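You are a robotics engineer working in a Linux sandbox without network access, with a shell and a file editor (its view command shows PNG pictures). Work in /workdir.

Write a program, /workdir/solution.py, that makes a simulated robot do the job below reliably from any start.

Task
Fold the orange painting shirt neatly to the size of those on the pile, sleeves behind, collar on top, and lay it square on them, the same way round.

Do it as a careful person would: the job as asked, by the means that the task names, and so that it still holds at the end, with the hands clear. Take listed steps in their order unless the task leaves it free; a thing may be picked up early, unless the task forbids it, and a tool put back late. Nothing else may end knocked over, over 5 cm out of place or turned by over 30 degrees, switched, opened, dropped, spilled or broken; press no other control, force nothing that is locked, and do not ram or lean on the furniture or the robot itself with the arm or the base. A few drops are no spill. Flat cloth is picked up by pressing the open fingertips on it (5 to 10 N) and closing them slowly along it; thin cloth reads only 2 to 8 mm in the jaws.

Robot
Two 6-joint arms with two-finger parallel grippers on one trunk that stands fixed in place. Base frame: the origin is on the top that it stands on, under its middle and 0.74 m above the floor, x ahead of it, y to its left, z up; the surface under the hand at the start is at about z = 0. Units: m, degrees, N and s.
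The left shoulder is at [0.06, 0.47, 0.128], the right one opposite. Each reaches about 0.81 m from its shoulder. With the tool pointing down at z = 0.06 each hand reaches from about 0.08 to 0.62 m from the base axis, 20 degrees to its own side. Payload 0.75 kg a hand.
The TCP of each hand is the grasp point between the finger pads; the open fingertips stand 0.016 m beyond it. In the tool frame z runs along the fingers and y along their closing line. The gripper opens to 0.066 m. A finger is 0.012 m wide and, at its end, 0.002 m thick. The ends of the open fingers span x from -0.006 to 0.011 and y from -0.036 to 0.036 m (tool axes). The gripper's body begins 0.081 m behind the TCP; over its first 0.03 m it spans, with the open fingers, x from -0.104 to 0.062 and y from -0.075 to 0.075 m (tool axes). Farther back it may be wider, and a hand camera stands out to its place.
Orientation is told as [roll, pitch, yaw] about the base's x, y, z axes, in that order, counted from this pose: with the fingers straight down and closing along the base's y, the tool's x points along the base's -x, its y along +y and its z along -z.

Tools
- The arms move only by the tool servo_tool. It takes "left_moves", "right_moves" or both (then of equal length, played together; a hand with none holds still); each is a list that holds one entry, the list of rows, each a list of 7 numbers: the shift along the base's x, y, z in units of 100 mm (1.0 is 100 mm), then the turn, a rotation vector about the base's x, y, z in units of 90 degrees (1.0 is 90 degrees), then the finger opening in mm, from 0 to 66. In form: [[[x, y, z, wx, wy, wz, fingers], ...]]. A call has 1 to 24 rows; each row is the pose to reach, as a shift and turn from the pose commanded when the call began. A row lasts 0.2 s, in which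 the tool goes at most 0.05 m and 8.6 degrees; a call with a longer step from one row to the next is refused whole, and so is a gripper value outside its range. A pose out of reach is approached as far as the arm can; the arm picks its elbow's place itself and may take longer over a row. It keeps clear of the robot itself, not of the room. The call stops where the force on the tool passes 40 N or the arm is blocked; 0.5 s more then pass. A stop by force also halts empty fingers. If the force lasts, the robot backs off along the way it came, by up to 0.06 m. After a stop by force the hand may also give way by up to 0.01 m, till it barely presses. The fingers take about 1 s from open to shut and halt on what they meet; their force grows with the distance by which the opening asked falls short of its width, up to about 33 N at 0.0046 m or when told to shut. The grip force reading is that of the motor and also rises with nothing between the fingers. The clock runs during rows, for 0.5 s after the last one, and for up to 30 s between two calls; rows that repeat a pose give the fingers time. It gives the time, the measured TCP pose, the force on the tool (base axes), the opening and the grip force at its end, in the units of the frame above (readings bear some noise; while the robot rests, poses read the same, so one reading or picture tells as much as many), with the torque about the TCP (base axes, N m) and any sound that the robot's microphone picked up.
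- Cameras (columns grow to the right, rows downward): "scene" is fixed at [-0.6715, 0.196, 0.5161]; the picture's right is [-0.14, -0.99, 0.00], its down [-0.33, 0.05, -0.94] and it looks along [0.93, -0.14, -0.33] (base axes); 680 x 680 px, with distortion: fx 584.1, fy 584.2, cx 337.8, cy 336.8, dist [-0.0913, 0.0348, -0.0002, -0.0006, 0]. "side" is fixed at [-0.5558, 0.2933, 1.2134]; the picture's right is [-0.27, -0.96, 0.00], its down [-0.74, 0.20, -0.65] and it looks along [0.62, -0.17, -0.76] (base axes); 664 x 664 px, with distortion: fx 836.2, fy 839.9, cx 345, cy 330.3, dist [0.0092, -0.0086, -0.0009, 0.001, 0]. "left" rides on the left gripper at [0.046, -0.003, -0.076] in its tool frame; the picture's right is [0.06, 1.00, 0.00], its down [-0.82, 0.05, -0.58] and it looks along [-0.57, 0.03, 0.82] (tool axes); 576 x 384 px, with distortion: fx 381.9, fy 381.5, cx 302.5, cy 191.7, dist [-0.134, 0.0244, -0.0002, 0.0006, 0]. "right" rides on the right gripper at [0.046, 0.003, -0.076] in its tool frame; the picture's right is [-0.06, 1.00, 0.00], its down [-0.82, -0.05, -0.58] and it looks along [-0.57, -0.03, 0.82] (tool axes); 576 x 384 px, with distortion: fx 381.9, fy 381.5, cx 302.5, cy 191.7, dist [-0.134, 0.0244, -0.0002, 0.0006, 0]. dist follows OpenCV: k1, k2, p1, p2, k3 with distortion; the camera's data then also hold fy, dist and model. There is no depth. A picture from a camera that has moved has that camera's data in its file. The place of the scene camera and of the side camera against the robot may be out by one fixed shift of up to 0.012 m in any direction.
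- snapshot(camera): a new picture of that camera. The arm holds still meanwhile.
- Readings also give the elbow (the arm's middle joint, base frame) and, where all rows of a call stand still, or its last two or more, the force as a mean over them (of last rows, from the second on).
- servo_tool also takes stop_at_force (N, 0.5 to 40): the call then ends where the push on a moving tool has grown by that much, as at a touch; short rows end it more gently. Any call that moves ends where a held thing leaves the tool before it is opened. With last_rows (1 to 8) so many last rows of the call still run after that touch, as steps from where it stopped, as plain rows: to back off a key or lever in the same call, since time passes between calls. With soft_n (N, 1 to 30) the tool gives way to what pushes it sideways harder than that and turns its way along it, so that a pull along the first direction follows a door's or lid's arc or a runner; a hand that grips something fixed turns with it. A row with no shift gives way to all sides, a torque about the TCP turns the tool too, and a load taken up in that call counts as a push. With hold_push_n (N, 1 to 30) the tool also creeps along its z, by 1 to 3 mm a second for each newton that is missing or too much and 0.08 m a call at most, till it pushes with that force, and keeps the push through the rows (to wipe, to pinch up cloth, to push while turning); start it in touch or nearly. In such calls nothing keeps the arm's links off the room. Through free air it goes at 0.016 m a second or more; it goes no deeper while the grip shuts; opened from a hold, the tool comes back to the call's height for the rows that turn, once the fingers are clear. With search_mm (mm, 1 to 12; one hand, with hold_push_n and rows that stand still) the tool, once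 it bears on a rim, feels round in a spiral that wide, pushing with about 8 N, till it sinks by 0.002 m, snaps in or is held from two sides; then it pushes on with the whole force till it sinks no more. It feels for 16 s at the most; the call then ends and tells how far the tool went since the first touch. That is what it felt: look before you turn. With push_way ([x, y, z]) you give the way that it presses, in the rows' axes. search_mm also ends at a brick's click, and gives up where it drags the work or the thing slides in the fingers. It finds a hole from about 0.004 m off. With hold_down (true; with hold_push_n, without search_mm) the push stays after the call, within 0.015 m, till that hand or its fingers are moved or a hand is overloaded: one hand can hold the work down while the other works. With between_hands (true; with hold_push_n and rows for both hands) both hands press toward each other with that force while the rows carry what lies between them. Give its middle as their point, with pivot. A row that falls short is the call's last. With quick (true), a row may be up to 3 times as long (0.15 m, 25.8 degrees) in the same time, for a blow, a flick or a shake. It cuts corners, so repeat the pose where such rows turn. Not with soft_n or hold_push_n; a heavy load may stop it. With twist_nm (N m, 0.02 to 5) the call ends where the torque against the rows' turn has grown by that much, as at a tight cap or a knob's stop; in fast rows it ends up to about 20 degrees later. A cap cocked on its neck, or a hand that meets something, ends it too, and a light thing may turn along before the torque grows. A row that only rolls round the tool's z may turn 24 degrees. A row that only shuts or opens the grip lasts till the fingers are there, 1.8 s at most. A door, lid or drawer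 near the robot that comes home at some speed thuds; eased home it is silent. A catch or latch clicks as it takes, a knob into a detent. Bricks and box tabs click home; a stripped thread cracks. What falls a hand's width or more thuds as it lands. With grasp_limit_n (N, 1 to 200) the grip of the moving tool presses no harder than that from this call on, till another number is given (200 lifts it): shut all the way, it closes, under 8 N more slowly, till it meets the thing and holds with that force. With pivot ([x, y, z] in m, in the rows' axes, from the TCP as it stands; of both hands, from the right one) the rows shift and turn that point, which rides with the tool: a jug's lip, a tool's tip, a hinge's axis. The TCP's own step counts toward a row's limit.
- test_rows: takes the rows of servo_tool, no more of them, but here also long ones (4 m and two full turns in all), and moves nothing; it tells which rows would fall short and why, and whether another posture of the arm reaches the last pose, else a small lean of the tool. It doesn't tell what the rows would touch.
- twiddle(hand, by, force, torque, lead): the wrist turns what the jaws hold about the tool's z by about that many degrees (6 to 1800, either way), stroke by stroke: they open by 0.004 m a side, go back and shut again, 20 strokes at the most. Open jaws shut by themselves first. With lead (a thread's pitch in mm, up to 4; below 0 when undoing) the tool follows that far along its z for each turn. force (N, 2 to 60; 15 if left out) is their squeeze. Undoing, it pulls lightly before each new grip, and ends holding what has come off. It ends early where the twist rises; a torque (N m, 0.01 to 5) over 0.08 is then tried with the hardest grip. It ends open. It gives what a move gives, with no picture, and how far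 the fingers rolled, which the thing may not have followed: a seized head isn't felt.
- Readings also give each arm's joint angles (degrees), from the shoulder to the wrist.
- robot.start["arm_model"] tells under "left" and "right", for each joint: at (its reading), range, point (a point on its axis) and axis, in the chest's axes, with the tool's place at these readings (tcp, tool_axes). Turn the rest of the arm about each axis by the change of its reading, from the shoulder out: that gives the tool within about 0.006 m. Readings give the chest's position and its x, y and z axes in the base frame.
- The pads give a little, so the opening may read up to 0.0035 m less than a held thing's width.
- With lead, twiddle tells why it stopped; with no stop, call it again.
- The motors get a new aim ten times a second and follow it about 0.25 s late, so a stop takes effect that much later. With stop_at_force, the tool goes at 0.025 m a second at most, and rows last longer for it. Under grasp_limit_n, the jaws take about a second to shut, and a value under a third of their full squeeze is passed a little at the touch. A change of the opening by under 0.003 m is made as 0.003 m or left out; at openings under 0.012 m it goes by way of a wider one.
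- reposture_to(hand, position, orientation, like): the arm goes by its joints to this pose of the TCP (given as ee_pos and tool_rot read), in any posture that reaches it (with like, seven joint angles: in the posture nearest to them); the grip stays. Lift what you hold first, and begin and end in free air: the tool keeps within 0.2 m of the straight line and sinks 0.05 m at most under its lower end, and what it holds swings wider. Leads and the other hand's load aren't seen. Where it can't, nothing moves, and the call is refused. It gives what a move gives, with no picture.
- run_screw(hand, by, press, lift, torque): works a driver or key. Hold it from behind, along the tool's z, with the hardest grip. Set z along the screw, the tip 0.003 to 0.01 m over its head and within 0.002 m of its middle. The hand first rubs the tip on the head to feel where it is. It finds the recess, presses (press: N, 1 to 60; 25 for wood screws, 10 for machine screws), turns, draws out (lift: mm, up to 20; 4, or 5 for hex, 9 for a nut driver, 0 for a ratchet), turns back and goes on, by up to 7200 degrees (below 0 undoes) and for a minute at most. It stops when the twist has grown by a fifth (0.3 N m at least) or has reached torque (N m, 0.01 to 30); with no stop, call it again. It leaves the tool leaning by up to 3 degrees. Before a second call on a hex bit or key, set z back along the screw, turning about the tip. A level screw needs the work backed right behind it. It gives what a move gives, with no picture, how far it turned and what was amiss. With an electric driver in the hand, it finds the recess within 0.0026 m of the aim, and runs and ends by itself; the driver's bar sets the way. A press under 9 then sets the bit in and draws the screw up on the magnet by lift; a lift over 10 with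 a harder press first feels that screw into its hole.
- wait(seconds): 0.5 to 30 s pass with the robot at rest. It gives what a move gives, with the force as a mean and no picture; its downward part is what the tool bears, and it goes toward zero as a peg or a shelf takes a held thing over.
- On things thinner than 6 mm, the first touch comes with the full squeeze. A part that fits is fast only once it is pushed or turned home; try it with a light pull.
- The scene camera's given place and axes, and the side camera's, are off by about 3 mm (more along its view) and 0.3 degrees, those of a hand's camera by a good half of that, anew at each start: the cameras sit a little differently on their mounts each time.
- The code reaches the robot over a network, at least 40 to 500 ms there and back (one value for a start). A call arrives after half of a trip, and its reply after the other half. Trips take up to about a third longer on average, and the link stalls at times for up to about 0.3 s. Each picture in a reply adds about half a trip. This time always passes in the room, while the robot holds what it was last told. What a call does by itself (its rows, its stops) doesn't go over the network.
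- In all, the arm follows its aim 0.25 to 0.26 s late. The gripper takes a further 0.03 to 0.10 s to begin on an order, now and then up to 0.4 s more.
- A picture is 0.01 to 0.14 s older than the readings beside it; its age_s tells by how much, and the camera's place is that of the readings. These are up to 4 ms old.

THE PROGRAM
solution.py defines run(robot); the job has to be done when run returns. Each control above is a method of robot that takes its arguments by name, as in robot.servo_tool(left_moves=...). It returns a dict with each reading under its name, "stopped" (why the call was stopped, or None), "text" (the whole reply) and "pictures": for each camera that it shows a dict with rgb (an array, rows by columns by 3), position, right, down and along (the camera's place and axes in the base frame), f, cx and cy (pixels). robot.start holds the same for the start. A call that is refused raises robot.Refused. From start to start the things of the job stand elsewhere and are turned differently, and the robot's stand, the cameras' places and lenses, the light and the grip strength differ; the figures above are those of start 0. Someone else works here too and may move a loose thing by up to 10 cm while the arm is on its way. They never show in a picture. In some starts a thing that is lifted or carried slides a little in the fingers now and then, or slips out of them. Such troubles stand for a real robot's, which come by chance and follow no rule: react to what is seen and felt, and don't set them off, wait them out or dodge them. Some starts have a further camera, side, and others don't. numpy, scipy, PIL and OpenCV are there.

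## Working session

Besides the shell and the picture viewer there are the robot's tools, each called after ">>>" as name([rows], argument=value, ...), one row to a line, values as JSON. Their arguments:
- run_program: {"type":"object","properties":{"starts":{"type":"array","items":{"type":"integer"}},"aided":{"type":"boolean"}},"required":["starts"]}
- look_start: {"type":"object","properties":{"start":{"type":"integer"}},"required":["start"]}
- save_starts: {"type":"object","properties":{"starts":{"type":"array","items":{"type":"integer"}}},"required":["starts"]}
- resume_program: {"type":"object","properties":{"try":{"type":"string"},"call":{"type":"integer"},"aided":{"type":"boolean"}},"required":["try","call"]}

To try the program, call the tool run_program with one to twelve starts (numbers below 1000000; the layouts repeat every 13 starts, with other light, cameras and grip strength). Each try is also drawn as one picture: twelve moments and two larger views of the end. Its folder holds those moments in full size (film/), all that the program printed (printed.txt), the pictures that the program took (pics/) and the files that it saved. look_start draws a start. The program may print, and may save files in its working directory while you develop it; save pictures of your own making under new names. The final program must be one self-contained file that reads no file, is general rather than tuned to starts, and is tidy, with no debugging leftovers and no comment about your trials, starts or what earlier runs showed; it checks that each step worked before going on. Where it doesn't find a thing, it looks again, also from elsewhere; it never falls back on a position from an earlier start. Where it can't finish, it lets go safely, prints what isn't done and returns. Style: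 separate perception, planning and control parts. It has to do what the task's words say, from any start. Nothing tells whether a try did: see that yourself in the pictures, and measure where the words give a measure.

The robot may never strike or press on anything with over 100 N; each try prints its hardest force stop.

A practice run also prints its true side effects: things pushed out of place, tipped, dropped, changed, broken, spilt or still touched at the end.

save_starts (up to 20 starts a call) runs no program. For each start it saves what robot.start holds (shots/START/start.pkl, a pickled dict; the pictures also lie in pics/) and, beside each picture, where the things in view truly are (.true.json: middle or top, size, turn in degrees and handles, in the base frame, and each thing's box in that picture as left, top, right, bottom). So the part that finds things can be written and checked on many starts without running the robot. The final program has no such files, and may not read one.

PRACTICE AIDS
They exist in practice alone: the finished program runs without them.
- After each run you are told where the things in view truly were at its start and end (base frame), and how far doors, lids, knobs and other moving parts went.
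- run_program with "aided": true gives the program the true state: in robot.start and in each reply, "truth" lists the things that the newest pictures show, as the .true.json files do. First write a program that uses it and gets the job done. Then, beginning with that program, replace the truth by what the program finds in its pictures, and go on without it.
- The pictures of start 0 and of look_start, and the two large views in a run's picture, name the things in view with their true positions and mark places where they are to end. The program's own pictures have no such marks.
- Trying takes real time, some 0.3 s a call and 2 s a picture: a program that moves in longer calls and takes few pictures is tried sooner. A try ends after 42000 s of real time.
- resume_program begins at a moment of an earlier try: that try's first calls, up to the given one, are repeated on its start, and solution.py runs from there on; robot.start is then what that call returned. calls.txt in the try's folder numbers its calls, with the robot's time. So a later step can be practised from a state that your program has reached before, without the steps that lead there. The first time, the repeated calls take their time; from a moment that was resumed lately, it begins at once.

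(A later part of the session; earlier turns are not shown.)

View /workdir/v/a.png

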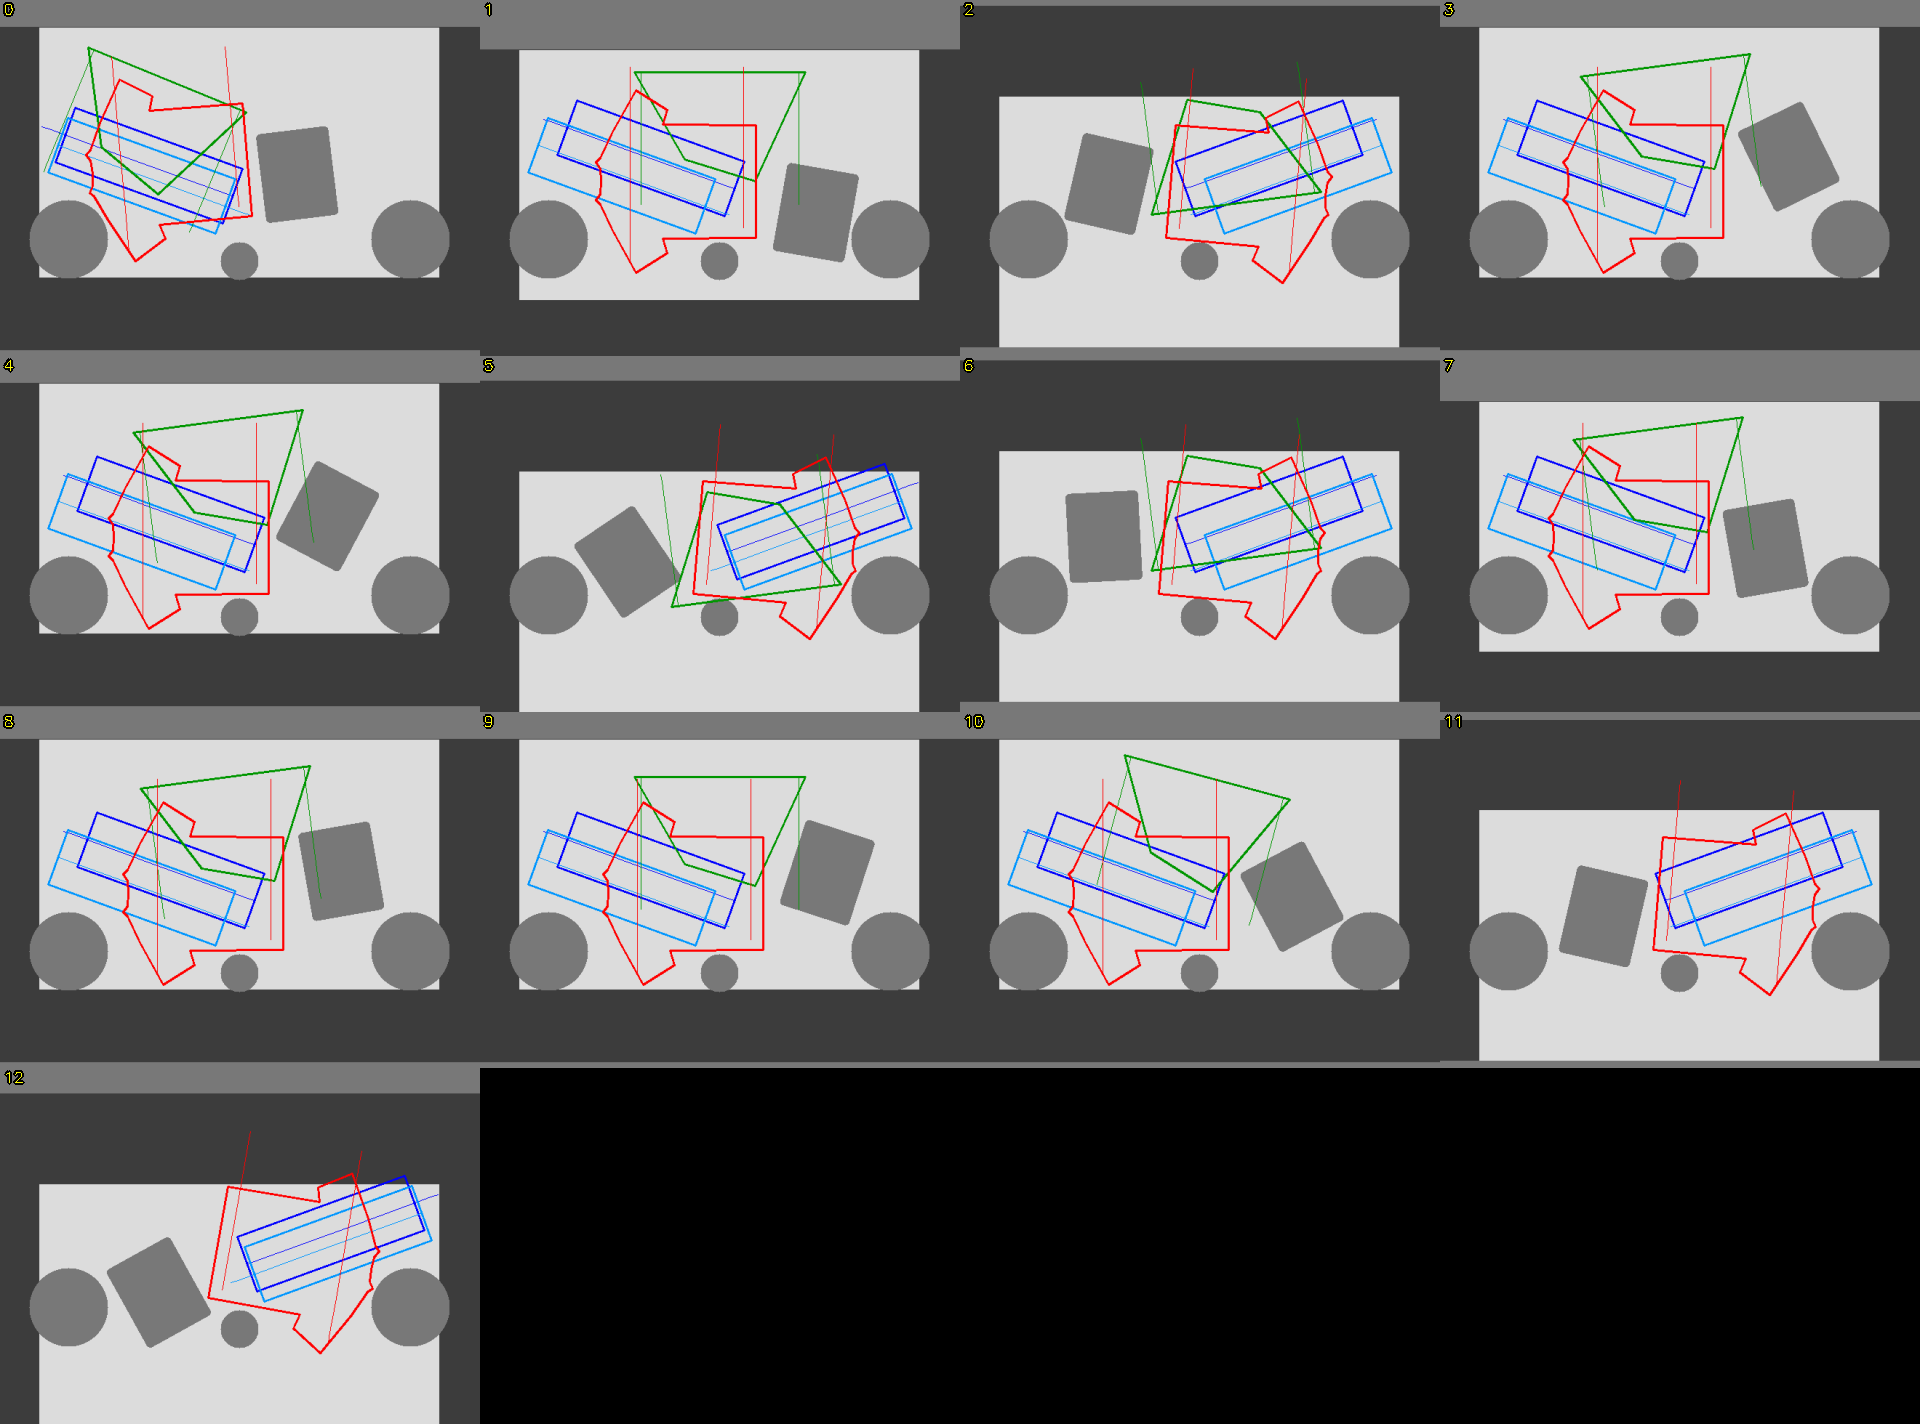

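```bash
cd /workdir; ls; ls src dev; wc -l src/*; cat dev/build.sh; ls runs | tail -30
```

```text
__pycache__
dev
pics
runs
shots
solution.py
src
start0
v
dev:
base0.py
build.sh
cal1.pkl
cal1.py
cal2.py
e1.py
ed.py
fake.py
fakeall.sh
geo.py
hooks.py
ld.py
lib.py
mont.py
py
rs.sh
sag.py
seq.py
sum.sh
t_reach.py
t_spots.py
tr.sh
x1.py
x2.py
x3.py
x4.py
x5.py
x6.py
x_common.py

src:
00_geometry.py
10_seeing.py
12_bench.py
14_shirt.py
20_reach.py
25_moves.py
27_folds.py
30_control.py
40_job.py
  206 src/00_geometry.py
  174 src/10_seeing.py
  124 src/12_bench.py
  296 src/14_shirt.py
  246 src/20_reach.py
  271 src/25_moves.py
  118 src/27_folds.py
  189 src/30_control.py
  236 src/40_job.py
 1860 total
#!/bin/bash
cd /workdir
if [ $# = 0 ]; then cat src/*.py > solution.py; else cat src/*.py dev/hooks.py "$@" > solution.py; fi
cat src/*.py dev/hooks.py > dev/lib.py
python3 -m py_compile solution.py && echo built; date
009_start14
009_start15
009_start16
009_start18
009_start19
009_start20
009_start21
009_start22
009_start23
009_start24
009_start25
010_start19
011_start19
012_start19
013_start19
014_start19
015_start19
016_start19
017_start26
017_start27
017_start28
017_start29
017_start30
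017_start31
017_start32
017_start33
017_start35
017_start36
017_start37
017_start38
```

```bash
cd /workdir; cat src/00_geometry.py src/10_seeing.py src/12_bench.py
```

```text
"""Spread out a crumpled T-shirt, fold it like those on the pile and lay it on them."""
import contextlib
import copy
import itertools

import cv2
import numpy as np
from scipy import ndimage
from scipy.optimize import least_squares
from scipy.spatial import cKDTree
from scipy.spatial.transform import Rotation

# ======================================================================================
# Geometry: the arms and the cameras (metres and radians, base frame)
# ======================================================================================

HANDS = ("left", "right")
OTHER = {"left": "right", "right": "left"}
SIDE = {"left": 1.0, "right": -1.0}
SHOULDER = {hand: np.array([0.06, 0.47 * SIDE[hand], 0.1279]) for hand in HANDS}
UPPER_ARM, FOREARM, TOOL_LENGTH = 0.30594, 0.3, 0.1998
ELBOW_CRANK = np.radians(11.31)
# The wrist is kept bent one way, so that no path crosses its singular, straight posture.
JOINT_MIN = np.radians([-60, -98, 22, -160, 12, -167])
JOINT_MAX = np.radians([150, 67, 168, 160, 121, 167])
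TOOL_DOWN = np.diag([-1.0, 1.0, -1.0])
FINGERTIP = 0.016
MAST_FOOT, ARM_FOOT = 0.052, 0.108
# Balls (x, y, z, radius in the tool frame) that cover the gripper.
GRIPPER_BALLS = np.array([
    [0, 0, -0.01, 0.015], [0, 0, -0.05, 0.03], [0, 0.05, -0.097, 0.028], [0, -0.05, -0.097, 0.028],
    [-0.078, 0, -0.11, 0.038], [0.044, 0, -0.088, 0.022], [0, 0, -0.14, 0.042], [0, 0, -0.2, 0.042]])
BALL_RADII = np.r_[GRIPPER_BALLS[:, 3], 0.035, 0.035, 0.035, 0.05]
OPEN_HAND_RADII = np.r_[0.042, 0.055, BALL_RADII[2:]]
UP = np.array([0.0, 0.0, 1.0])


class Trouble(Exception):
    """A step could not be done."""


def norm(v):
    return np.linalg.norm(v, axis=-1)


def unit(v):
    return v / np.maximum(norm(v), 1e-9)[..., None]


def heading(angle):
    return np.stack([np.cos(angle), np.sin(angle)], -1)


def bearing(v):
    return np.arctan2(v[..., 1], v[..., 0])


def across(v):
    """The plane vector turned a quarter to the left."""
    return np.stack([-v[..., 1], v[..., 0]], -1)


def wrap(angle, period=2 * np.pi):
    return (angle + period / 2) % period - period / 2


def at_height(xy, z):
    x, y, z = np.broadcast_arrays(np.asarray(xy)[..., 0], np.asarray(xy)[..., 1], z)
    return np.stack([x, y, z], -1).astype(float)


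class Frame:
    """A place and a heading on the table, or an array of such."""

    def __init__(self, origin, angle):
        self.origin, self.angle = np.asarray(origin, float), np.asarray(angle, float)
        self.ahead = heading(self.angle)

    def turned(self, local):
        local = np.asarray(local, float)
        return local[..., :1] * self.ahead + local[..., 1:] * across(self.ahead)

    def to_table(self, local):
        return self.origin + self.turned(local)

    def to_local(self, xy):
        x, y = np.moveaxis(xy - self.origin, -1, 0)
        cos, sin = np.moveaxis(self.ahead, -1, 0)
        return np.stack([x * cos + y * sin, y * cos - x * sin], -1)

    def beyond(self, xy):
        """How far points lie ahead of the line that runs across the heading."""
        return self.to_local(xy)[..., 0]

    def mirror(self, xy):
        return xy - 2 * self.beyond(xy)[..., None] * self.ahead


def turn(axis, angle):
    """Rotation matrices about a coordinate axis (0, 1 or 2)."""
    angle = np.asarray(angle, float)
    i, j = (axis + 1) % 3, (axis + 2) % 3
    matrix = np.zeros(angle.shape + (3, 3))
    matrix[..., axis, axis] = 1
    matrix[..., i, i] = matrix[..., j, j] = np.cos(angle)
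    matrix[..., j, i] = np.sin(angle)
    matrix[..., i, j] = -np.sin(angle)
    return matrix


def turn_between(start, end):
    return Rotation.from_matrix(end @ np.swapaxes(start, -1, -2)).as_rotvec()


def arm_chain(hand, q):
    """Elbow, TCP and tool axes at the joint angles q."""
    sense = -SIDE[hand]
    swing = turn(2, sense * q[..., 0])
    elbow = SHOULDER[hand] + UPPER_ARM * (swing @ turn(1, q[..., 1] + ELBOW_CRANK))[..., 2]
    forearm = swing @ turn(1, q[..., 1] + q[..., 2])
    axes = forearm @ turn(2, sense * q[..., 3]) @ turn(1, q[..., 4]) @ turn(2, sense * q[..., 5])
    return elbow, elbow + FOREARM * forearm[..., 2] + TOOL_LENGTH * axes[..., 2], axes


def tool_pose(hand, q):
    return arm_chain(hand, q)[1:]


def joints_for(hand, tcp, axes):
    """Joint angles for tool poses, and whether the arm can take them."""
    sense = -SIDE[hand]
    wrist = tcp - TOOL_LENGTH * axes[..., 2] - SHOULDER[hand]
    span = np.maximum(norm(wrist), 1e-3)
    bend = np.arccos(np.clip((span ** 2 - UPPER_ARM ** 2 - FOREARM ** 2) / (2 * UPPER_ARM * FOREARM), -1, 1))
    rise = np.arccos(np.clip((span ** 2 + UPPER_ARM ** 2 - FOREARM ** 2) / (2 * UPPER_ARM * span), -1, 1))
    upper = np.arctan2(norm(wrist[..., :2]), wrist[..., 2]) - rise
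    swing = bearing(wrist)
    rest = np.swapaxes(turn(2, swing) @ turn(1, upper + bend), -1, -2) @ axes
    q = np.stack([sense * swing, upper - ELBOW_CRANK, bend + ELBOW_CRANK,
                  sense * np.arctan2(rest[..., 1, 2], rest[..., 0, 2]),
                  np.arccos(np.clip(rest[..., 2, 2], -1, 1)),
                  sense * np.arctan2(rest[..., 2, 1], -rest[..., 2, 0])], -1)
    return q, np.all((q > JOINT_MIN) & (q < JOINT_MAX), -1)


def tool_axes(yaw, lean):
    """Fingers that close level, across the heading yaw, and point down, tilted toward it by lean."""
    return turn(2, yaw) @ turn(1, np.pi - np.asarray(lean))


def arm_balls(hand, q):
    """Centres of the balls that cover the gripper and the forearm."""
    elbow, tcp, axes = arm_chain(hand, q)
    gripper = tcp[..., None, :] + GRIPPER_BALLS[:, :3] @ np.swapaxes(axes, -1, -2)
    wrist = gripper[..., -1:, :]
    forearm = wrist + (elbow[..., None, :] - wrist) * np.array([0.22, 0.45, 0.7, 1.0])[:, None]
    return np.concatenate([gripper, forearm], -2)


def gap_between_arms(left_q, right_q):
    left, right = arm_balls("left", left_q), arm_balls("right", right_q)
    gaps = norm(left[..., :, None, :] - right[..., None, :, :]) - OPEN_HAND_RADII[:, None] - OPEN_HAND_RADII
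    return gaps.min((-1, -2))


class View:
    """A picture with the place and the lens of its camera."""

    def __init__(self, picture):
        self.rgb = np.ascontiguousarray(picture["rgb"], np.uint8)
        self.position = np.asarray(picture["position"], float)
        self.axes = np.column_stack([picture["right"], picture["down"], picture["along"]])
        self.focal = np.array([picture["f"], picture.get("fy", picture["f"])])
        self.centre = np.array([picture["cx"], picture["cy"]])
        self.distortion = np.asarray(picture.get("dist", np.zeros(5)), float)
        self.hand = self.joints = self.mount = None

    def ride_on(self, hand, joints):
        """Tie the camera to a hand whose joints read so."""
        tcp, axes = tool_pose(hand, joints)
        self.hand, self.joints = hand, joints
        self.mount = axes.T @ (self.position - tcp), axes.T @ self.axes

    def correct(self, errors):
        """Move the camera to where it is with these errors of six joints and of its mount's turn."""
        tcp, axes = tool_pose(self.hand, self.joints + errors[:6])
        self.position = tcp + axes @ self.mount[0]
        self.axes = axes @ cv2.Rodrigues(errors[6:9].copy())[0] @ self.mount[1]

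    def project(self, points):
        local = (points - self.position) @ self.axes
        depth = np.maximum(local[..., 2], 1e-3)
        x, y = local[..., 0] / depth, local[..., 1] / depth
        k1, k2, p1, p2, k3 = self.distortion
        r2 = x * x + y * y
        gain = 1 + r2 * (k1 + r2 * (k2 + r2 * k3))
        bent = np.stack([x * gain + 2 * p1 * x * y + p2 * (r2 + 2 * x * x),
                         y * gain + 2 * p2 * x * y + p1 * (r2 + 2 * y * y)], -1)
        return np.where((r2 < 1.6)[..., None], bent * self.focal + self.centre, -1e4)

    def sample(self, points, image=None):
        """The picture (or an image of its size) at a grid of points; black where they are out of view."""
        pixels = self.project(points).astype(np.float32)
        return cv2.remap(self.rgb if image is None else image, pixels, None, cv2.INTER_LINEAR)


# ======================================================================================
# Perception: colours, the map of the table and the calibration of the arms
# ======================================================================================

CELL = 0.002
MAP_ORIGIN = np.array([-0.26, -0.66])
MAP_SHAPE = (490, 660)
MAP_XY = MAP_ORIGIN + CELL * np.stack(np.indices(MAP_SHAPE), -1)


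def to_cells(xy):
    return (np.asarray(xy)[..., :2] - MAP_ORIGIN) / CELL


def read_map(layer, xy):
    cells = to_cells(xy)
    return ndimage.map_coordinates(layer, cells.reshape(-1, 2).T, order=1, mode="nearest").reshape(cells.shape[:-1])


def polygon_mask(polygon):
    mask = np.zeros(MAP_SHAPE, np.uint8)
    cv2.fillPoly(mask, [np.rint(to_cells(polygon)[:, ::-1] * 8).astype(np.int32)], 1, shift=3)
    return mask > 0


def depth_inside(mask):
    """How far each cell lies inside the mask; below zero outside it."""
    inside = cv2.distanceTransform(mask.astype(np.uint8), cv2.DIST_L2, 5)
    outside = cv2.distanceTransform((~mask).astype(np.uint8), cv2.DIST_L2, 5)
    return CELL * np.where(mask, inside - 0.5, 0.5 - outside)


def disc(radius):
    return cv2.getStructuringElement(cv2.MORPH_ELLIPSE, (2 * radius + 1, 2 * radius + 1))


def morph(mask, operation, radius):
    return cv2.morphologyEx(mask.astype(np.uint8), operation, disc(radius)) > 0


def blobs(mask, least):
    """The connected parts of a mask that have at least so many cells, the largest first."""
    _, labels, stats, _ = cv2.connectedComponentsWithStats(mask.astype(np.uint8))
    sizes = stats[1:, cv2.CC_STAT_AREA]
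    return [labels == i + 1 for i in np.argsort(-sizes) if sizes[i] >= least]


def outline(mask):
    contours, _ = cv2.findContours(mask.astype(np.uint8), cv2.RETR_EXTERNAL, cv2.CHAIN_APPROX_NONE)
    return MAP_ORIGIN + CELL * max(contours, key=len)[:, 0, ::-1]


def hull(points):
    """The convex hull, counter-clockwise."""
    return cv2.convexHull(np.float32(points))[:, 0].astype(float)


def box(low, high):
    return np.array([[low[0], low[1]], [high[0], low[1]], [high[0], high[1]], [low[0], high[1]]])


def lattice(low, high, step):
    return np.stack(np.meshgrid(*[np.arange(a, b + step / 2, step) for a, b in zip(low, high)], indexing="ij"), -1)


def around(polygon, step):
    """Points all round a polygon, at most step apart."""
    return np.concatenate([np.linspace(a, b, int(np.ceil(norm(b - a) / step)), endpoint=False)
                           for a, b in zip(polygon, np.roll(polygon, -1, 0))])


def is_orange(rgb):
    hue, saturation, value = cv2.split(cv2.cvtColor(rgb, cv2.COLOR_RGB2HSV))
    return ((hue < 14) | (hue > 176)) & (saturation > 88) & (value > 42)


def is_blue(rgb):
    red, green, blue = cv2.split(rgb.astype(np.float32))
    return (blue > 1.36 * green + 6) & (blue > 1.15 * red) & (blue > 70)


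def clear_of_fingers(view):
    """Where the picture is not covered by the open fingers of its own hand (255), with a rim of zeros."""
    mask = np.zeros(view.rgb.shape[:2], np.uint8)
    mask[3:-3, 3:-3] = 255
    if view.hand:
        for finger in ([(0, 124), (184, 85), (190, 130), (92, 384), (0, 384)],
                       [(576, 145), (428, 100), (417, 144), (494, 384), (576, 384)]):
            corners = np.array(finger)
            if view.hand == "right":
                corners[:, 0] = 606 - corners[:, 0]
                corners[corners[:, 0] == 30] += (-30, 9)
            cv2.fillPoly(mask, [corners.astype(np.int32)], 0)
    return mask


def find_flower(view, height, near=None):
    """The middle of the largest whole flower print on the plane at that height, or None."""
    rgb = view.sample(at_height(MAP_XY, height))
    for petals in blobs(is_blue(rgb), 300):
        heart = ndimage.binary_fill_holes(petals) & ~petals
        warmth = np.clip(rgb[..., 0].astype(float) - rgb[..., 2], 0, None)[heart]
        if petals.sum() > 3500 or (warmth > 40).sum() < 12:
            continue
        middle = np.average(MAP_XY[heart], axis=0, weights=warmth)
        if norm(middle - MAP_XY[petals].mean(0)) < 0.012 and (near is None or norm(middle - near) < 0.16):
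            return middle
    return None


def print_marks(views, flower):
    """Three marks on the pile's print, and their pixels in each hand view that shows it."""
    half, step = 85, 0.001
    offsets = step * (np.stack(np.indices((2 * half + 1, 2 * half + 1))[::-1], -1) - half)
    patches = []
    for view in views:
        middle = find_flower(view, flower[2], flower[:2])
        if middle is not None:
            points = at_height(middle + offsets, flower[2])
            shade = cv2.GaussianBlur(np.log(view.sample(points)[..., 1].astype(np.float32) + 5), (0, 0), 1.5)
            clear = (view.sample(points, clear_of_fingers(view)) == 255).astype(np.uint8)
            patches.append((unit(view.position - flower)[2] + clear[30:-30, 30:-30].mean(), view, middle, shade, clear))
    marks = np.array([[0, 0], [45, 0], [0, 45]])
    sightings = []
    if patches:
        template = max(patches, key=lambda patch: patch[0])[3][half - 44:half + 45, half - 44:half + 45].copy()
    for _, view, middle, shade, clear in patches:
        warp = np.float32([[1, 0, half - 44], [0, 1, half - 44]])
        try:
            match, warp = cv2.findTransformECC(template, shade, warp, cv2.MOTION_AFFINE, (3, 60, 1e-5), clear, 3)
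        except cv2.error:
            continue
        if match > 0.9:
            found = (marks + 44) @ warp[:, :2].T + warp[:, 2] - half
            sightings.append((view, view.project(at_height(middle + step * found, flower[2]))))
    return at_height(step * marks, 0), sightings


def fit_joint_errors(views, flower):
    """The errors of the joint readings that make all views of the pile's print agree.

    Gives the errors by hand, the print's place, and the views that agree with it.
    """
    spread = np.radians([1.0, 0.8, 0.6, 2.5, 2.0, 3.0, 0.15, 0.15, 0.15])
    values = np.zeros(27)

    def errors_of(values):
        return {"left": values[:9] * spread, "right": values[9:18] * spread}

    def misses(values):
        errors, shifts = errors_of(values), values[18:].reshape(3, 3)
        points = flower + 0.05 * shifts[0] + marks + 0.004 * shifts * [[0], [1], [1]]
        for view, _ in sightings:
            view.correct(errors[view.hand])
        return np.array([view.project(points) - pixels for view, pixels in sightings])

    def residuals(values):
        miss = misses(values)
        return np.r_[miss[:, 0].ravel() / 0.6, (miss[:, 1:] - miss[:, :1]).ravel() / 0.5, values]

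    for _ in range(2):
        marks, sightings = print_marks(views, flower)
        if len(sightings) < 4:
            return errors_of(values), flower, []
        values[18:] = 0
        values = least_squares(residuals, values, max_nfev=6).x
        values = least_squares(residuals, values, loss="cauchy", f_scale=3, max_nfev=25).x
        agreeing = [view for (view, _), miss in zip(sightings, misses(values)) if norm(miss[0]) < 2.5]
        flower = flower + 0.05 * values[18:21]
        for view in views:
            view.correct(errors_of(values)[view.hand])
    return errors_of(values), flower, agreeing


# ======================================================================================
# Perception: the pile and the table
# ======================================================================================

USUAL_PILE_HEIGHT = 0.036
FLOWER_TO_COLLAR = 0.173
ROUND_CORNER = 0.013
TABLE_HALF_WIDTH = 0.55


def find_chest(view, height, near=None):
    """The frame of a folded shirt's top (from its flower toward its collar), or None."""
    flower = find_flower(view, height, near)
    if flower is None:
        return None
    angles = np.radians(np.arange(0, 360, 2.5))
    rings = at_height(flower + np.arange(0.028, 0.042, 0.001)[:, None, None] * heading(angles), height)
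    if view.sample(rings, clear_of_fingers(view)).min() < 255:
        return None
    petal = np.angle(-(view.sample(rings)[..., 1] * np.exp(8j * angles)).sum()) / 8
    frames = [Frame(flower, wrap(petal + i * np.pi / 4)) for i in range(8)]
    shoulders = lattice([0.075, -0.065], [0.14, 0.065], 0.005)
    shares = [is_orange(view.sample(at_height(frame.to_table(shoulders), height))).mean() for frame in frames]
    return frames[np.argmax(shares)] if max(shares) > 0.85 else None


def measure_top(view, chest, height):
    """How far a folded shirt reaches behind its flower and how wide it is; None unless it is seen whole."""
    local = lattice([-0.12, -0.15], [0.22, 0.15], CELL)
    points = at_height(chest.to_table(local), height)
    cloth = blobs(is_orange(view.sample(points)), 1)[0]
    clear = view.sample(points, clear_of_fingers(view)) == 255
    if not ndimage.binary_erosion(clear, iterations=2)[cloth].all():
        return None
    band = cloth[np.abs(local[:, 0, 0] - 0.1) < 0.03]
    width = 2 * CELL * min(np.median(half.sum(1)) for half in np.array_split(band, 2, axis=1))
    return ROUND_CORNER - np.percentile(local[cloth][:, 0], 0.3), width


class Pile:
    """The folded shirts. Their frame lies at the top one's flower and heads toward its collar."""

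    def __init__(self, frame, height, tail, width):
        self.frame, self.height, self.tail, self.width = frame, height, tail, width
        self.length = tail + FLOWER_TO_COLLAR

    def corners(self, margin=0.0):
        half = self.width / 2 + margin
        return self.frame.to_table(box([-self.tail - margin, -half], [FLOWER_TO_COLLAR + margin, half]))

    def distance(self, xy):
        middle = [(FLOWER_TO_COLLAR - self.tail) / 2, 0]
        excess = np.abs(self.frame.to_local(xy) - middle) - [self.length / 2, self.width / 2]
        return norm(np.maximum(excess, 0)) + np.minimum(excess.max(-1), 0)

    def shadow(self, view, height):
        """The cells of the plane at that height which the pile covers or hides from the camera."""
        corners, camera = self.corners(0.014), view.position
        cast = camera[:2] + (corners - camera[:2]) * (camera[2] - height) / (camera[2] - self.height)
        return polygon_mask(hull(np.vstack([corners, cast])))


def find_pile(views, height, near=None):
    """The pile, placed by the view that looks most steeply down on it, or None."""
    found = []
    for view in views:
        chest = find_chest(view, height, near)
        size = chest and measure_top(view, chest, height)
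        if size and 0.02 < size[0] < 0.1 and 0.14 < size[1] < 0.25:
            found.append((unit(view.position - at_height(chest.origin, height))[2], chest, size))
    if not found:
        return None
    _, chest, _ = max(found, key=lambda entry: entry[0])
    return Pile(chest, height, *np.percentile([size for _, _, size in found], 25, axis=0))


def find_table_ends(views):
    """The x of the table's back and front ends, each with whether a wall may stand there."""
    steps, counts, falls = (np.zeros(MAP_SHAPE[0]) for _ in range(3))
    points, rows = at_height(MAP_XY, 0), MAP_XY[:, 0, 0]
    for view in views:
        rgb = view.sample(points)
        usable = (view.sample(points, clear_of_fingers(view)) == 255) & ~is_orange(rgb)
        usable &= (unit(view.position - points)[..., 2] > 0.5) & (np.abs(MAP_XY[..., 1]) < 0.4)
        usable = morph(usable, cv2.MORPH_ERODE, 10)
        shade = cv2.blur(np.log(rgb.mean(-1) + 8), (9, 1))
        steps += (usable & (np.ptp([np.roll(shade, i, 0) for i in range(-3, 4)], axis=0) > 0.1)).sum(1)
        falls += (usable & (np.abs(np.roll(shade, 8, 0) - np.roll(shade, -8, 0)) > 0.5)).sum(1)
        counts += usable.sum(1)
    steps, falls = steps / (counts + 10), falls / (counts + 10)
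    ends = []
    for outward in (np.nonzero(rows < -0.02)[0][::-1], np.nonzero(rows > 0.3)[0]):
        edge = outward[steps[outward] > 0.6]
        if len(edge):
            edge = edge[np.abs(edge - edge[0]) <= 8]
            ends.append((rows[edge].mean(), falls[edge].mean() < 0.5))
        else:
            ends.append((rows[[outward[0], *outward[counts[outward] > 30]][-1]], True))
    return ends


class Bench:
    """The table with the pile. The folder is the hand on the free half, the stacker the one beside the pile."""

    def __init__(self, pile, ends):
        self.pile = pile
        (self.back, wall_behind), (self.front, wall_ahead) = ends
        self.walls = self.back - (0 if wall_behind else 0.2), self.front + (0 if wall_ahead else 0.25)
        self.folder = "left" if pile.corners().mean(0)[1] < 0 else "right"
        self.stacker = OTHER[self.folder]
        self.side = SIDE[self.folder]

    def on_table(self, xy):
        """How far points lie inside the table's rim."""
        x, y = np.moveaxis(xy, -1, 0)
        return np.minimum(np.minimum(x - self.back, self.front - x), TABLE_HALF_WIDTH - np.abs(y))

    def clearance(self, xy):
        """How far points are from what stands on the table or beside it."""
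        return np.min([norm(xy) - MAST_FOOT, self.pile.distance(xy) - 0.012,
                       xy[..., 0] - self.walls[0], self.walls[1] - xy[..., 0],
                       *[norm(xy - SHOULDER[hand][:2]) - ARM_FOOT for hand in HANDS]], 0)
```

```bash
cd /workdir; cat src/14_shirt.py
```

```text
# ======================================================================================
# Perception: the shirt
# ======================================================================================

# The flat pattern: along from the middle of the hem toward the collar, and across.
HEM_CORNER, ARMPIT, CUFF_LOW, CUFF_TOP, SHOULDER_SEAM, COLLAR_TIP, NAPE = np.array(
    [[0, 0.155], [0.256, 0.157], [0.244, 0.197], [0.33, 0.251], [0.395, 0.136], [0.44, 0.052], [0.427, 0]])
HALF_PATTERN = np.array([HEM_CORNER, ARMPIT, CUFF_LOW, CUFF_TOP, SHOULDER_SEAM, [0.428, 0.064], COLLAR_TIP,
                         [0.429, 0.035]])
PATTERN = np.vstack([HALF_PATTERN, NAPE, HALF_PATTERN[::-1] * [1, -1]])
PATTERN_RIM = around(PATTERN, 0.02)
PATTERN_DEPTH = depth_inside(polygon_mask(PATTERN)) - CELL / 2
# The rounded edge of a fold lies this far inside the line about which the cloth is mirrored.
FOLD_LOSS = 0.006
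# Freshly folded, the shirt is about this high, and its domed chest this much shorter than a flat one.
PACKET_HEIGHT, DOMING = 0.036, 0.003


class Sight:
    """The shirt's silhouette on a level plane, each cell from the camera that sees it best."""

    def __init__(self, bench, height):
        self.bench, self.height = bench, height
        self.views = []
        self.rgb = np.zeros(MAP_SHAPE + (3,), np.uint8)
        self.quality = np.zeros(MAP_SHAPE)
        self.ground = (bench.on_table(MAP_XY) > 0.004) & (bench.clearance(MAP_XY) > 0.004)
        self.cloth = self.depth = self.outline = self.petals = self.unknown = self.leeway = self.rim = None

    def add(self, view):
        points = at_height(MAP_XY, self.height)
        rgb = view.sample(points)
        robot = morph(~(is_orange(rgb) | is_blue(rgb)) & (rgb.max(-1) < 88), cv2.MORPH_OPEN, 3)
        clear = (view.sample(points, clear_of_fingers(view)) == 255) & ~morph(robot, cv2.MORPH_DILATE, 3)
        quality = (clear & ~self.bench.pile.shadow(view, self.height)) * unit(view.position - points)[..., 2]
        better = (quality > np.maximum(self.quality, 0.5)) & self.ground
        self.rgb[better], self.quality[better] = rgb[better], quality[better]
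        self.views.append(view)
        self.trace_cloth()

    def trace_cloth(self):
        blue = is_blue(self.rgb)
        parts = blobs(morph(morph(is_orange(self.rgb) | blue, cv2.MORPH_CLOSE, 2), cv2.MORPH_OPEN, 1), 150)
        parts = [part for part in parts if blue[part].mean() < 0.5]
        if parts:
            self.cloth = ndimage.binary_fill_holes(parts[0])
            self.depth, self.outline = depth_inside(self.cloth), outline(self.cloth)
            self.petals = morph(blue, cv2.MORPH_OPEN, 2) & polygon_mask(hull(self.outline))
            self.unknown = ((self.quality == 0) | (depth_inside(self.petals) > -0.042)) & ~self.cloth
            may_hide = self.depth > np.where(self.bench.on_table(MAP_XY) > 0.004, -0.025, -0.1)
            self.leeway = depth_inside(self.cloth | (self.unknown & may_hide))
            rim = self.outline[::3]
            known = read_map(depth_inside(self.unknown), rim) < -0.006
            self.rim = rim[known] if known.sum() > 10 else rim

    def gaps(self):
        """The cells that have still to be looked at."""
        wanted = (self.quality < 0.8) & self.ground & (self.bench.clearance(MAP_XY) > 0.02)
        if self.cloth is not None:
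            wanted &= (self.depth > -0.012) & ((self.depth < 0.02) | (self.quality == 0))
        return morph(wanted, cv2.MORPH_OPEN, 2)

    def share(self):
        """The silhouette's area against that of the flat shirt."""
        return 0.0 if self.cloth is None else self.cloth.sum() / (PATTERN_DEPTH > -CELL / 2).sum()

    def shows_print(self):
        return self.petals.sum() > 120

    def corners(self):
        """The points of the outline that stick out: their indices, and how sharp they are (0.5 if square)."""
        window = disc(14).astype(np.float32)
        filled = cv2.filter2D(self.cloth.astype(np.float32), -1, window / window.sum())
        sharpness = ndimage.gaussian_filter1d(1 - 2 * read_map(filled, self.outline), 1.5, mode="wrap")
        peaks = (sharpness == ndimage.maximum_filter1d(sharpness, 21, mode="wrap")) & (sharpness > 0.08)
        peaks[np.argmax(sharpness)] = True
        return np.nonzero(peaks)[0], sharpness[peaks]

    def ranked_corners(self, merit):
        """The corners, those first that are sharp, clear of the pile and of high merit (a function of their places)."""
        indices, sharpness = self.corners()
        corners = self.outline[indices]
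        return corners[np.argsort(2 * (self.bench.pile.distance(corners) < 0.035) - merit(corners) - 0.06 * sharpness)]

    def stitches(self):
        """For each point of the outline, how clearly (0 to 1) the dark line of a hem runs along it."""
        rim = ndimage.gaussian_filter1d(self.outline, 2, axis=0, mode="wrap")
        inward = across(unit(ndimage.gaussian_filter1d(self.outline, 3, axis=0, order=1, mode="wrap")))
        points = rim[:, None] + np.linspace(0.006, 0.022, 17)[:, None] * inward[:, None]
        shade = ndimage.gaussian_filter1d(read_map(np.log(self.rgb[..., 0] + 5.0), points), 3, axis=0, mode="wrap")
        groove = np.minimum(shade[:, :-8], shade[:, 8:]) - shade[:, 4:-4]
        return np.clip((groove.max(1) - 0.02) / 0.05, 0, 1)

    def grip_at(self, corner):
        """Where to pinch a corner: a frame just inside it that heads out of the cloth."""
        middle = MAP_XY[self.cloth & (norm(MAP_XY - corner) < 0.03)].mean(0)
        return Frame(middle, bearing(corner - middle))

    def corner_near(self, expected, outward):
        """The point of the silhouette that stands for a corner expected there."""
        return self.outline[np.argmax((self.outline - expected) @ outward - 0.5 * norm(self.outline - expected))]


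class Lie:
    """How the shirt lies: the pattern's frame, its stretch and shear, and the lines (frames that head out of
    the cloth) about which parts of it are folded over."""

    def __init__(self, frame, folds=(), strain=(0, 0, 0)):
        self.frame, self.folds, self.strain = frame, list(folds), np.asarray(strain, float)
        self.warp = np.array([[1 + strain[0], 0], [strain[2], 1 + strain[1]]])

    def place(self, pattern_points):
        """Where points of the pattern would lie without the folds."""
        return self.frame.to_table(np.asarray(pattern_points) @ self.warp)

    def in_pattern(self, xy):
        return self.frame.to_local(xy) @ np.linalg.inv(self.warp)

    def flat_depth(self, xy):
        return read_map(PATTERN_DEPTH, self.in_pattern(xy))

    def depth(self, xy):
        """How far points lie inside the silhouette that the shirt has if it lies so."""
        depth = np.max([self.flat_depth(xy)] + [self.flat_depth(fold.mirror(xy)) for fold in self.folds], 0)
        for fold in self.folds:
            depth = np.minimum(depth, -fold.beyond(xy) - FOLD_LOSS)
        return depth

    def lack(self, sight, pattern_points=PATTERN_RIM):
        """How far points of the pattern fall outside the cloth that is seen."""
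        xy = self.place(pattern_points)
        for fold in self.folds:
            beyond = fold.beyond(xy)
            xy = xy - (beyond + np.maximum(np.abs(beyond), FOLD_LOSS))[..., None] * fold.ahead
        return np.maximum(-read_map(sight.leeway, xy), 0)

    def misfit(self, sight, stride=1):
        """The mean distance between the two silhouettes."""
        return sum(np.minimum(np.abs(misses), 0.03).mean(-1)
                   for misses in (self.depth(sight.rim[::2 * stride]), self.lack(sight, PATTERN_RIM[::stride])))

    def refined(self, sight):
        """The lie near this one that fits the silhouette best."""
        def varied(change):
            folds = [Frame(fold.to_table([shift, 0]), fold.angle + 4 * swing)
                     for fold, (shift, swing) in zip(self.folds, change[6:].reshape(-1, 2))]
            return Lie(Frame(self.frame.origin + change[:2], self.frame.angle + 4 * change[2]), folds, 4 * change[3:6])

        def residuals(change):
            lie = varied(change)
            misses = np.r_[lie.depth(sight.rim), lie.lack(sight)]
            return np.r_[misses / np.hypot(1, misses / 0.005) ** 0.7, [0.8, 0.8, 0.3] * lie.strain, 0.2 * change]

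        start = np.r_[0, 0, 0, self.strain / 4, np.zeros(2 * len(self.folds))]
        return varied(least_squares(residuals, start, x_scale=0.01, max_nfev=30).x)


class Flank:
    """A guess at one side of the shirt: two corners of the outline as its hem corner and the top of its cuff.

    sign tells on which side of the pattern it lies; the doubt is small if the cloth between and beside the corners
    is shaped and stitched as a side seam and a sleeve are.
    """

    def __init__(self, sight, stitches, hem, cuff, sign, hem_sharpness):
        def stray(anchor, pattern_anchor, *stations):
            line = np.concatenate([np.linspace(a, b, 8) for a, b in zip(stations, stations[1:])])
            points = Frame(anchor, angle + swings[:, None]).to_table((line - pattern_anchor) * [1, sign])
            return np.minimum(np.abs(read_map(sight.depth, points)), 0.03).mean(1)

        def stitched(index, first, last):
            return stitches.take(index + sign * np.arange(first, last), mode="wrap").mean()

        self.hem, self.cuff, self.sign = sight.outline[hem], sight.outline[cuff], sign
        chord, swings = (CUFF_TOP - HEM_CORNER) * [1, sign], np.radians(np.arange(-30, 31, 3))
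        angle = bearing(self.cuff - self.hem) - bearing(chord)
        seam = stray(self.hem, HEM_CORNER, HEM_CORNER, ARMPIT - [0.04, 0]) + 0.01 * np.abs(swings)
        sleeve = (stray(self.cuff, CUFF_TOP, CUFF_TOP, CUFF_LOW, ARMPIT, ARMPIT - [0.04, 0])
                  + stray(self.cuff, CUFF_TOP, CUFF_TOP, SHOULDER_SEAM) + 0.02 * np.abs(swings))
        self.body = Frame(self.hem, angle + swings[np.argmin(seam)])
        self.sleeve = Frame(self.cuff, angle + swings[np.argmin(sleeve)])
        self.doubt = (seam.min() + sleeve.min() + 0.15 * abs(norm(self.cuff - self.hem) - 0.335)
                      + 0.01 * (1 - stitched(cuff, 3, 33)) + 0.006 * stitched(cuff, -50, -5)
                      + 0.009 * stitched(hem, -90, -5) + 0.02 * max(0.4 - hem_sharpness, 0))


def find_flanks(sight):
    """All guesses at a side of the shirt, the likeliest first."""
    stitches, corners = sight.stitches(), list(zip(*sight.corners()))
    return sorted((Flank(sight, stitches, hem, cuff, sign, sharpness)
                   for (hem, sharpness), (cuff, _), sign in itertools.product(corners, corners, (1, -1))
                   if 0.24 < norm(sight.outline[hem] - sight.outline[cuff]) < 0.39), key=lambda flank: flank.doubt)


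def fit_flat(sight):
    """The flat lie that explains the silhouette best."""
    angles = np.radians(np.arange(0, 360, 5))
    origins = Frame(MAP_XY[sight.cloth].mean(0), angles).to_table([-0.22, 0])
    misfits = Lie(Frame(origins[:, None], angles[:, None])).misfit(sight)
    return min((Lie(Frame(origins[i], angles[i])).refined(sight) for i in np.argsort(misfits)[:4]),
               key=lambda lie: lie.misfit(sight))


def is_flat(sight, lie, ease=0.0):
    """Whether the shirt lies as the pattern does, but for its outermost corners; ease (m) widens the limits."""
    core = PATTERN_RIM[np.abs(PATTERN_RIM[:, 1]) < 0.11]
    return (lie.misfit(sight) < 0.0065 + ease and lie.lack(sight, core).max() < 0.013 + ease
            and lie.lack(sight).max() < 0.035 + 5 * ease and np.abs(lie.strain).max() < 0.07)


class Oblong:
    """The box round a silhouette with two straight sides. Its frame lies at its rear end and heads along its middle
    to the tips of the collar; the bulge tells how far anything sticks out at its sides or rear."""

    def __init__(self, sight, angle):
        self.sight, self.frame = sight, Frame(MAP_XY[sight.cloth].mean(0), angle)
        for _ in range(3):
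            along = self.frame.beyond(sight.outline)
            stations = np.linspace(along.min() + 0.02, along.max() - 0.055, 61)
            apart = sight.bench.pile.distance(self.places(stations[:, None], np.linspace(-0.1, 0.1, 7))).min(1)
            stations = stations[apart >= min(0.025, np.percentile(apart, 75))]
            right, left = self.limits(stations, 1)
            self.width = np.median(left - right)
            plain = np.argsort(np.abs(left - right - self.width))[:3 * len(stations) // 4]
            slope, offset = np.polyfit(stations[plain], (left + right)[plain] / 2, 1)
            self.frame = Frame(self.frame.to_table([0, offset]), self.frame.angle + np.arctan(slope))
        lanes = np.linspace(0.02, 0.08, 31) * [[1], [-1]]
        rear = np.percentile(self.limits(lanes[:, -10:])[0], 30)
        self.frame = Frame(self.frame.to_table([rear, 0]), self.frame.angle)
        front = self.limits(lanes)[1]
        self.tips = np.column_stack([front.max(1), lanes[[0, 1], front.argmax(1)]])
        self.length, self.collar_lane = self.tips.mean(0)
        local = self.frame.to_local(sight.outline)
        self.bulge = max(np.abs(local[:, 1]).max() - self.width / 2, -local[:, 0].min())

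    def limits(self, offsets, axis=0):
        """Where the cloth begins and ends on lines that run along an axis of the frame, at these offsets from it."""
        steps = np.arange(-0.3, 0.5, 0.001)
        local = np.stack(np.broadcast_arrays(steps, np.asarray(offsets)[..., None]), -1)
        inside = read_map(self.sight.depth, self.frame.to_table(np.roll(local, axis, -1))) > 0
        return steps[inside.argmax(-1)], steps[::-1][inside[..., ::-1].argmax(-1)]

    def lanes(self, station, inset):
        """Two offsets from the middle that lie so far inside the cloth's sides at a station."""
        return np.array(self.limits(station, 1)) + [inset, -inset]

    def places(self, stations, lanes):
        return self.frame.to_table(np.stack(np.broadcast_arrays(stations, lanes), -1))

    def corners(self):
        return box([0, -self.width / 2], [self.length, self.width / 2])


class Packet(Oblong):
    """The folded shirt, made from a strip that had its collar in a certain lane.

    The skew tells how far its upper half lies to the left of the lower one, the stray how far its collar ends from
    where the chest says it should. Where the pile hides the collar's tips, the chest stands in for them.
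    """

    def __init__(self, sight, chest, strip_lane):
        super().__init__(sight, chest.angle)
        self.chest = chest
        neckline = np.vstack([COLLAR_TIP * [[1, 1], [1, -1]], NAPE])
        neckline = chest.to_table(neckline - [COLLAR_TIP[0] - FLOWER_TO_COLLAR + DOMING, 0])
        self.collar_free = sight.bench.pile.distance(neckline).min() > 0.022
        expected = self.frame.to_local(neckline[:2])
        if not self.collar_free:
            self.tips, (self.length, self.collar_lane) = expected, expected.mean(0)
        self.stray = max(np.abs(self.tips - expected)[:, 0].max(), -read_map(sight.leeway, neckline[2]))
        self.skew = 2 * (self.collar_lane + strip_lane)

    def excess(self, pile):
        """By how much it is too long."""
        return self.length - pile.length - 0.004

    def is_sound(self, pile, ease):
        """Whether it is neat, apart from how its halves lie on each other."""
        return (abs(self.width - pile.width - 0.012 - abs(self.skew) / 4) < 0.017 + ease and self.bulge < 0.012 + ease
                and abs(self.collar_lane - self.skew / 2) < 0.018 + ease and self.stray < 0.017 + ease)

    def is_square(self, pile, ease):
        return abs(self.excess(pile)) < 0.014 + ease and abs(self.skew) < 0.016 + 2 * ease

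    def frame_with(self, chest):
        """Where the packet lies if its chest is seen there."""
        return Frame(chest.to_table(self.chest.to_local(self.frame.origin)),
                     self.frame.angle + chest.angle - self.chest.angle)


def overhang(view, pile):
    """How far cloth reaches beyond the pile's edges."""
    cloth = morph(is_orange(view.sample(at_height(MAP_XY, pile.height + PACKET_HEIGHT / 2))), cv2.MORPH_OPEN, 1)
    return pile.distance(outline(blobs(cloth, 1)[0])).max()
```

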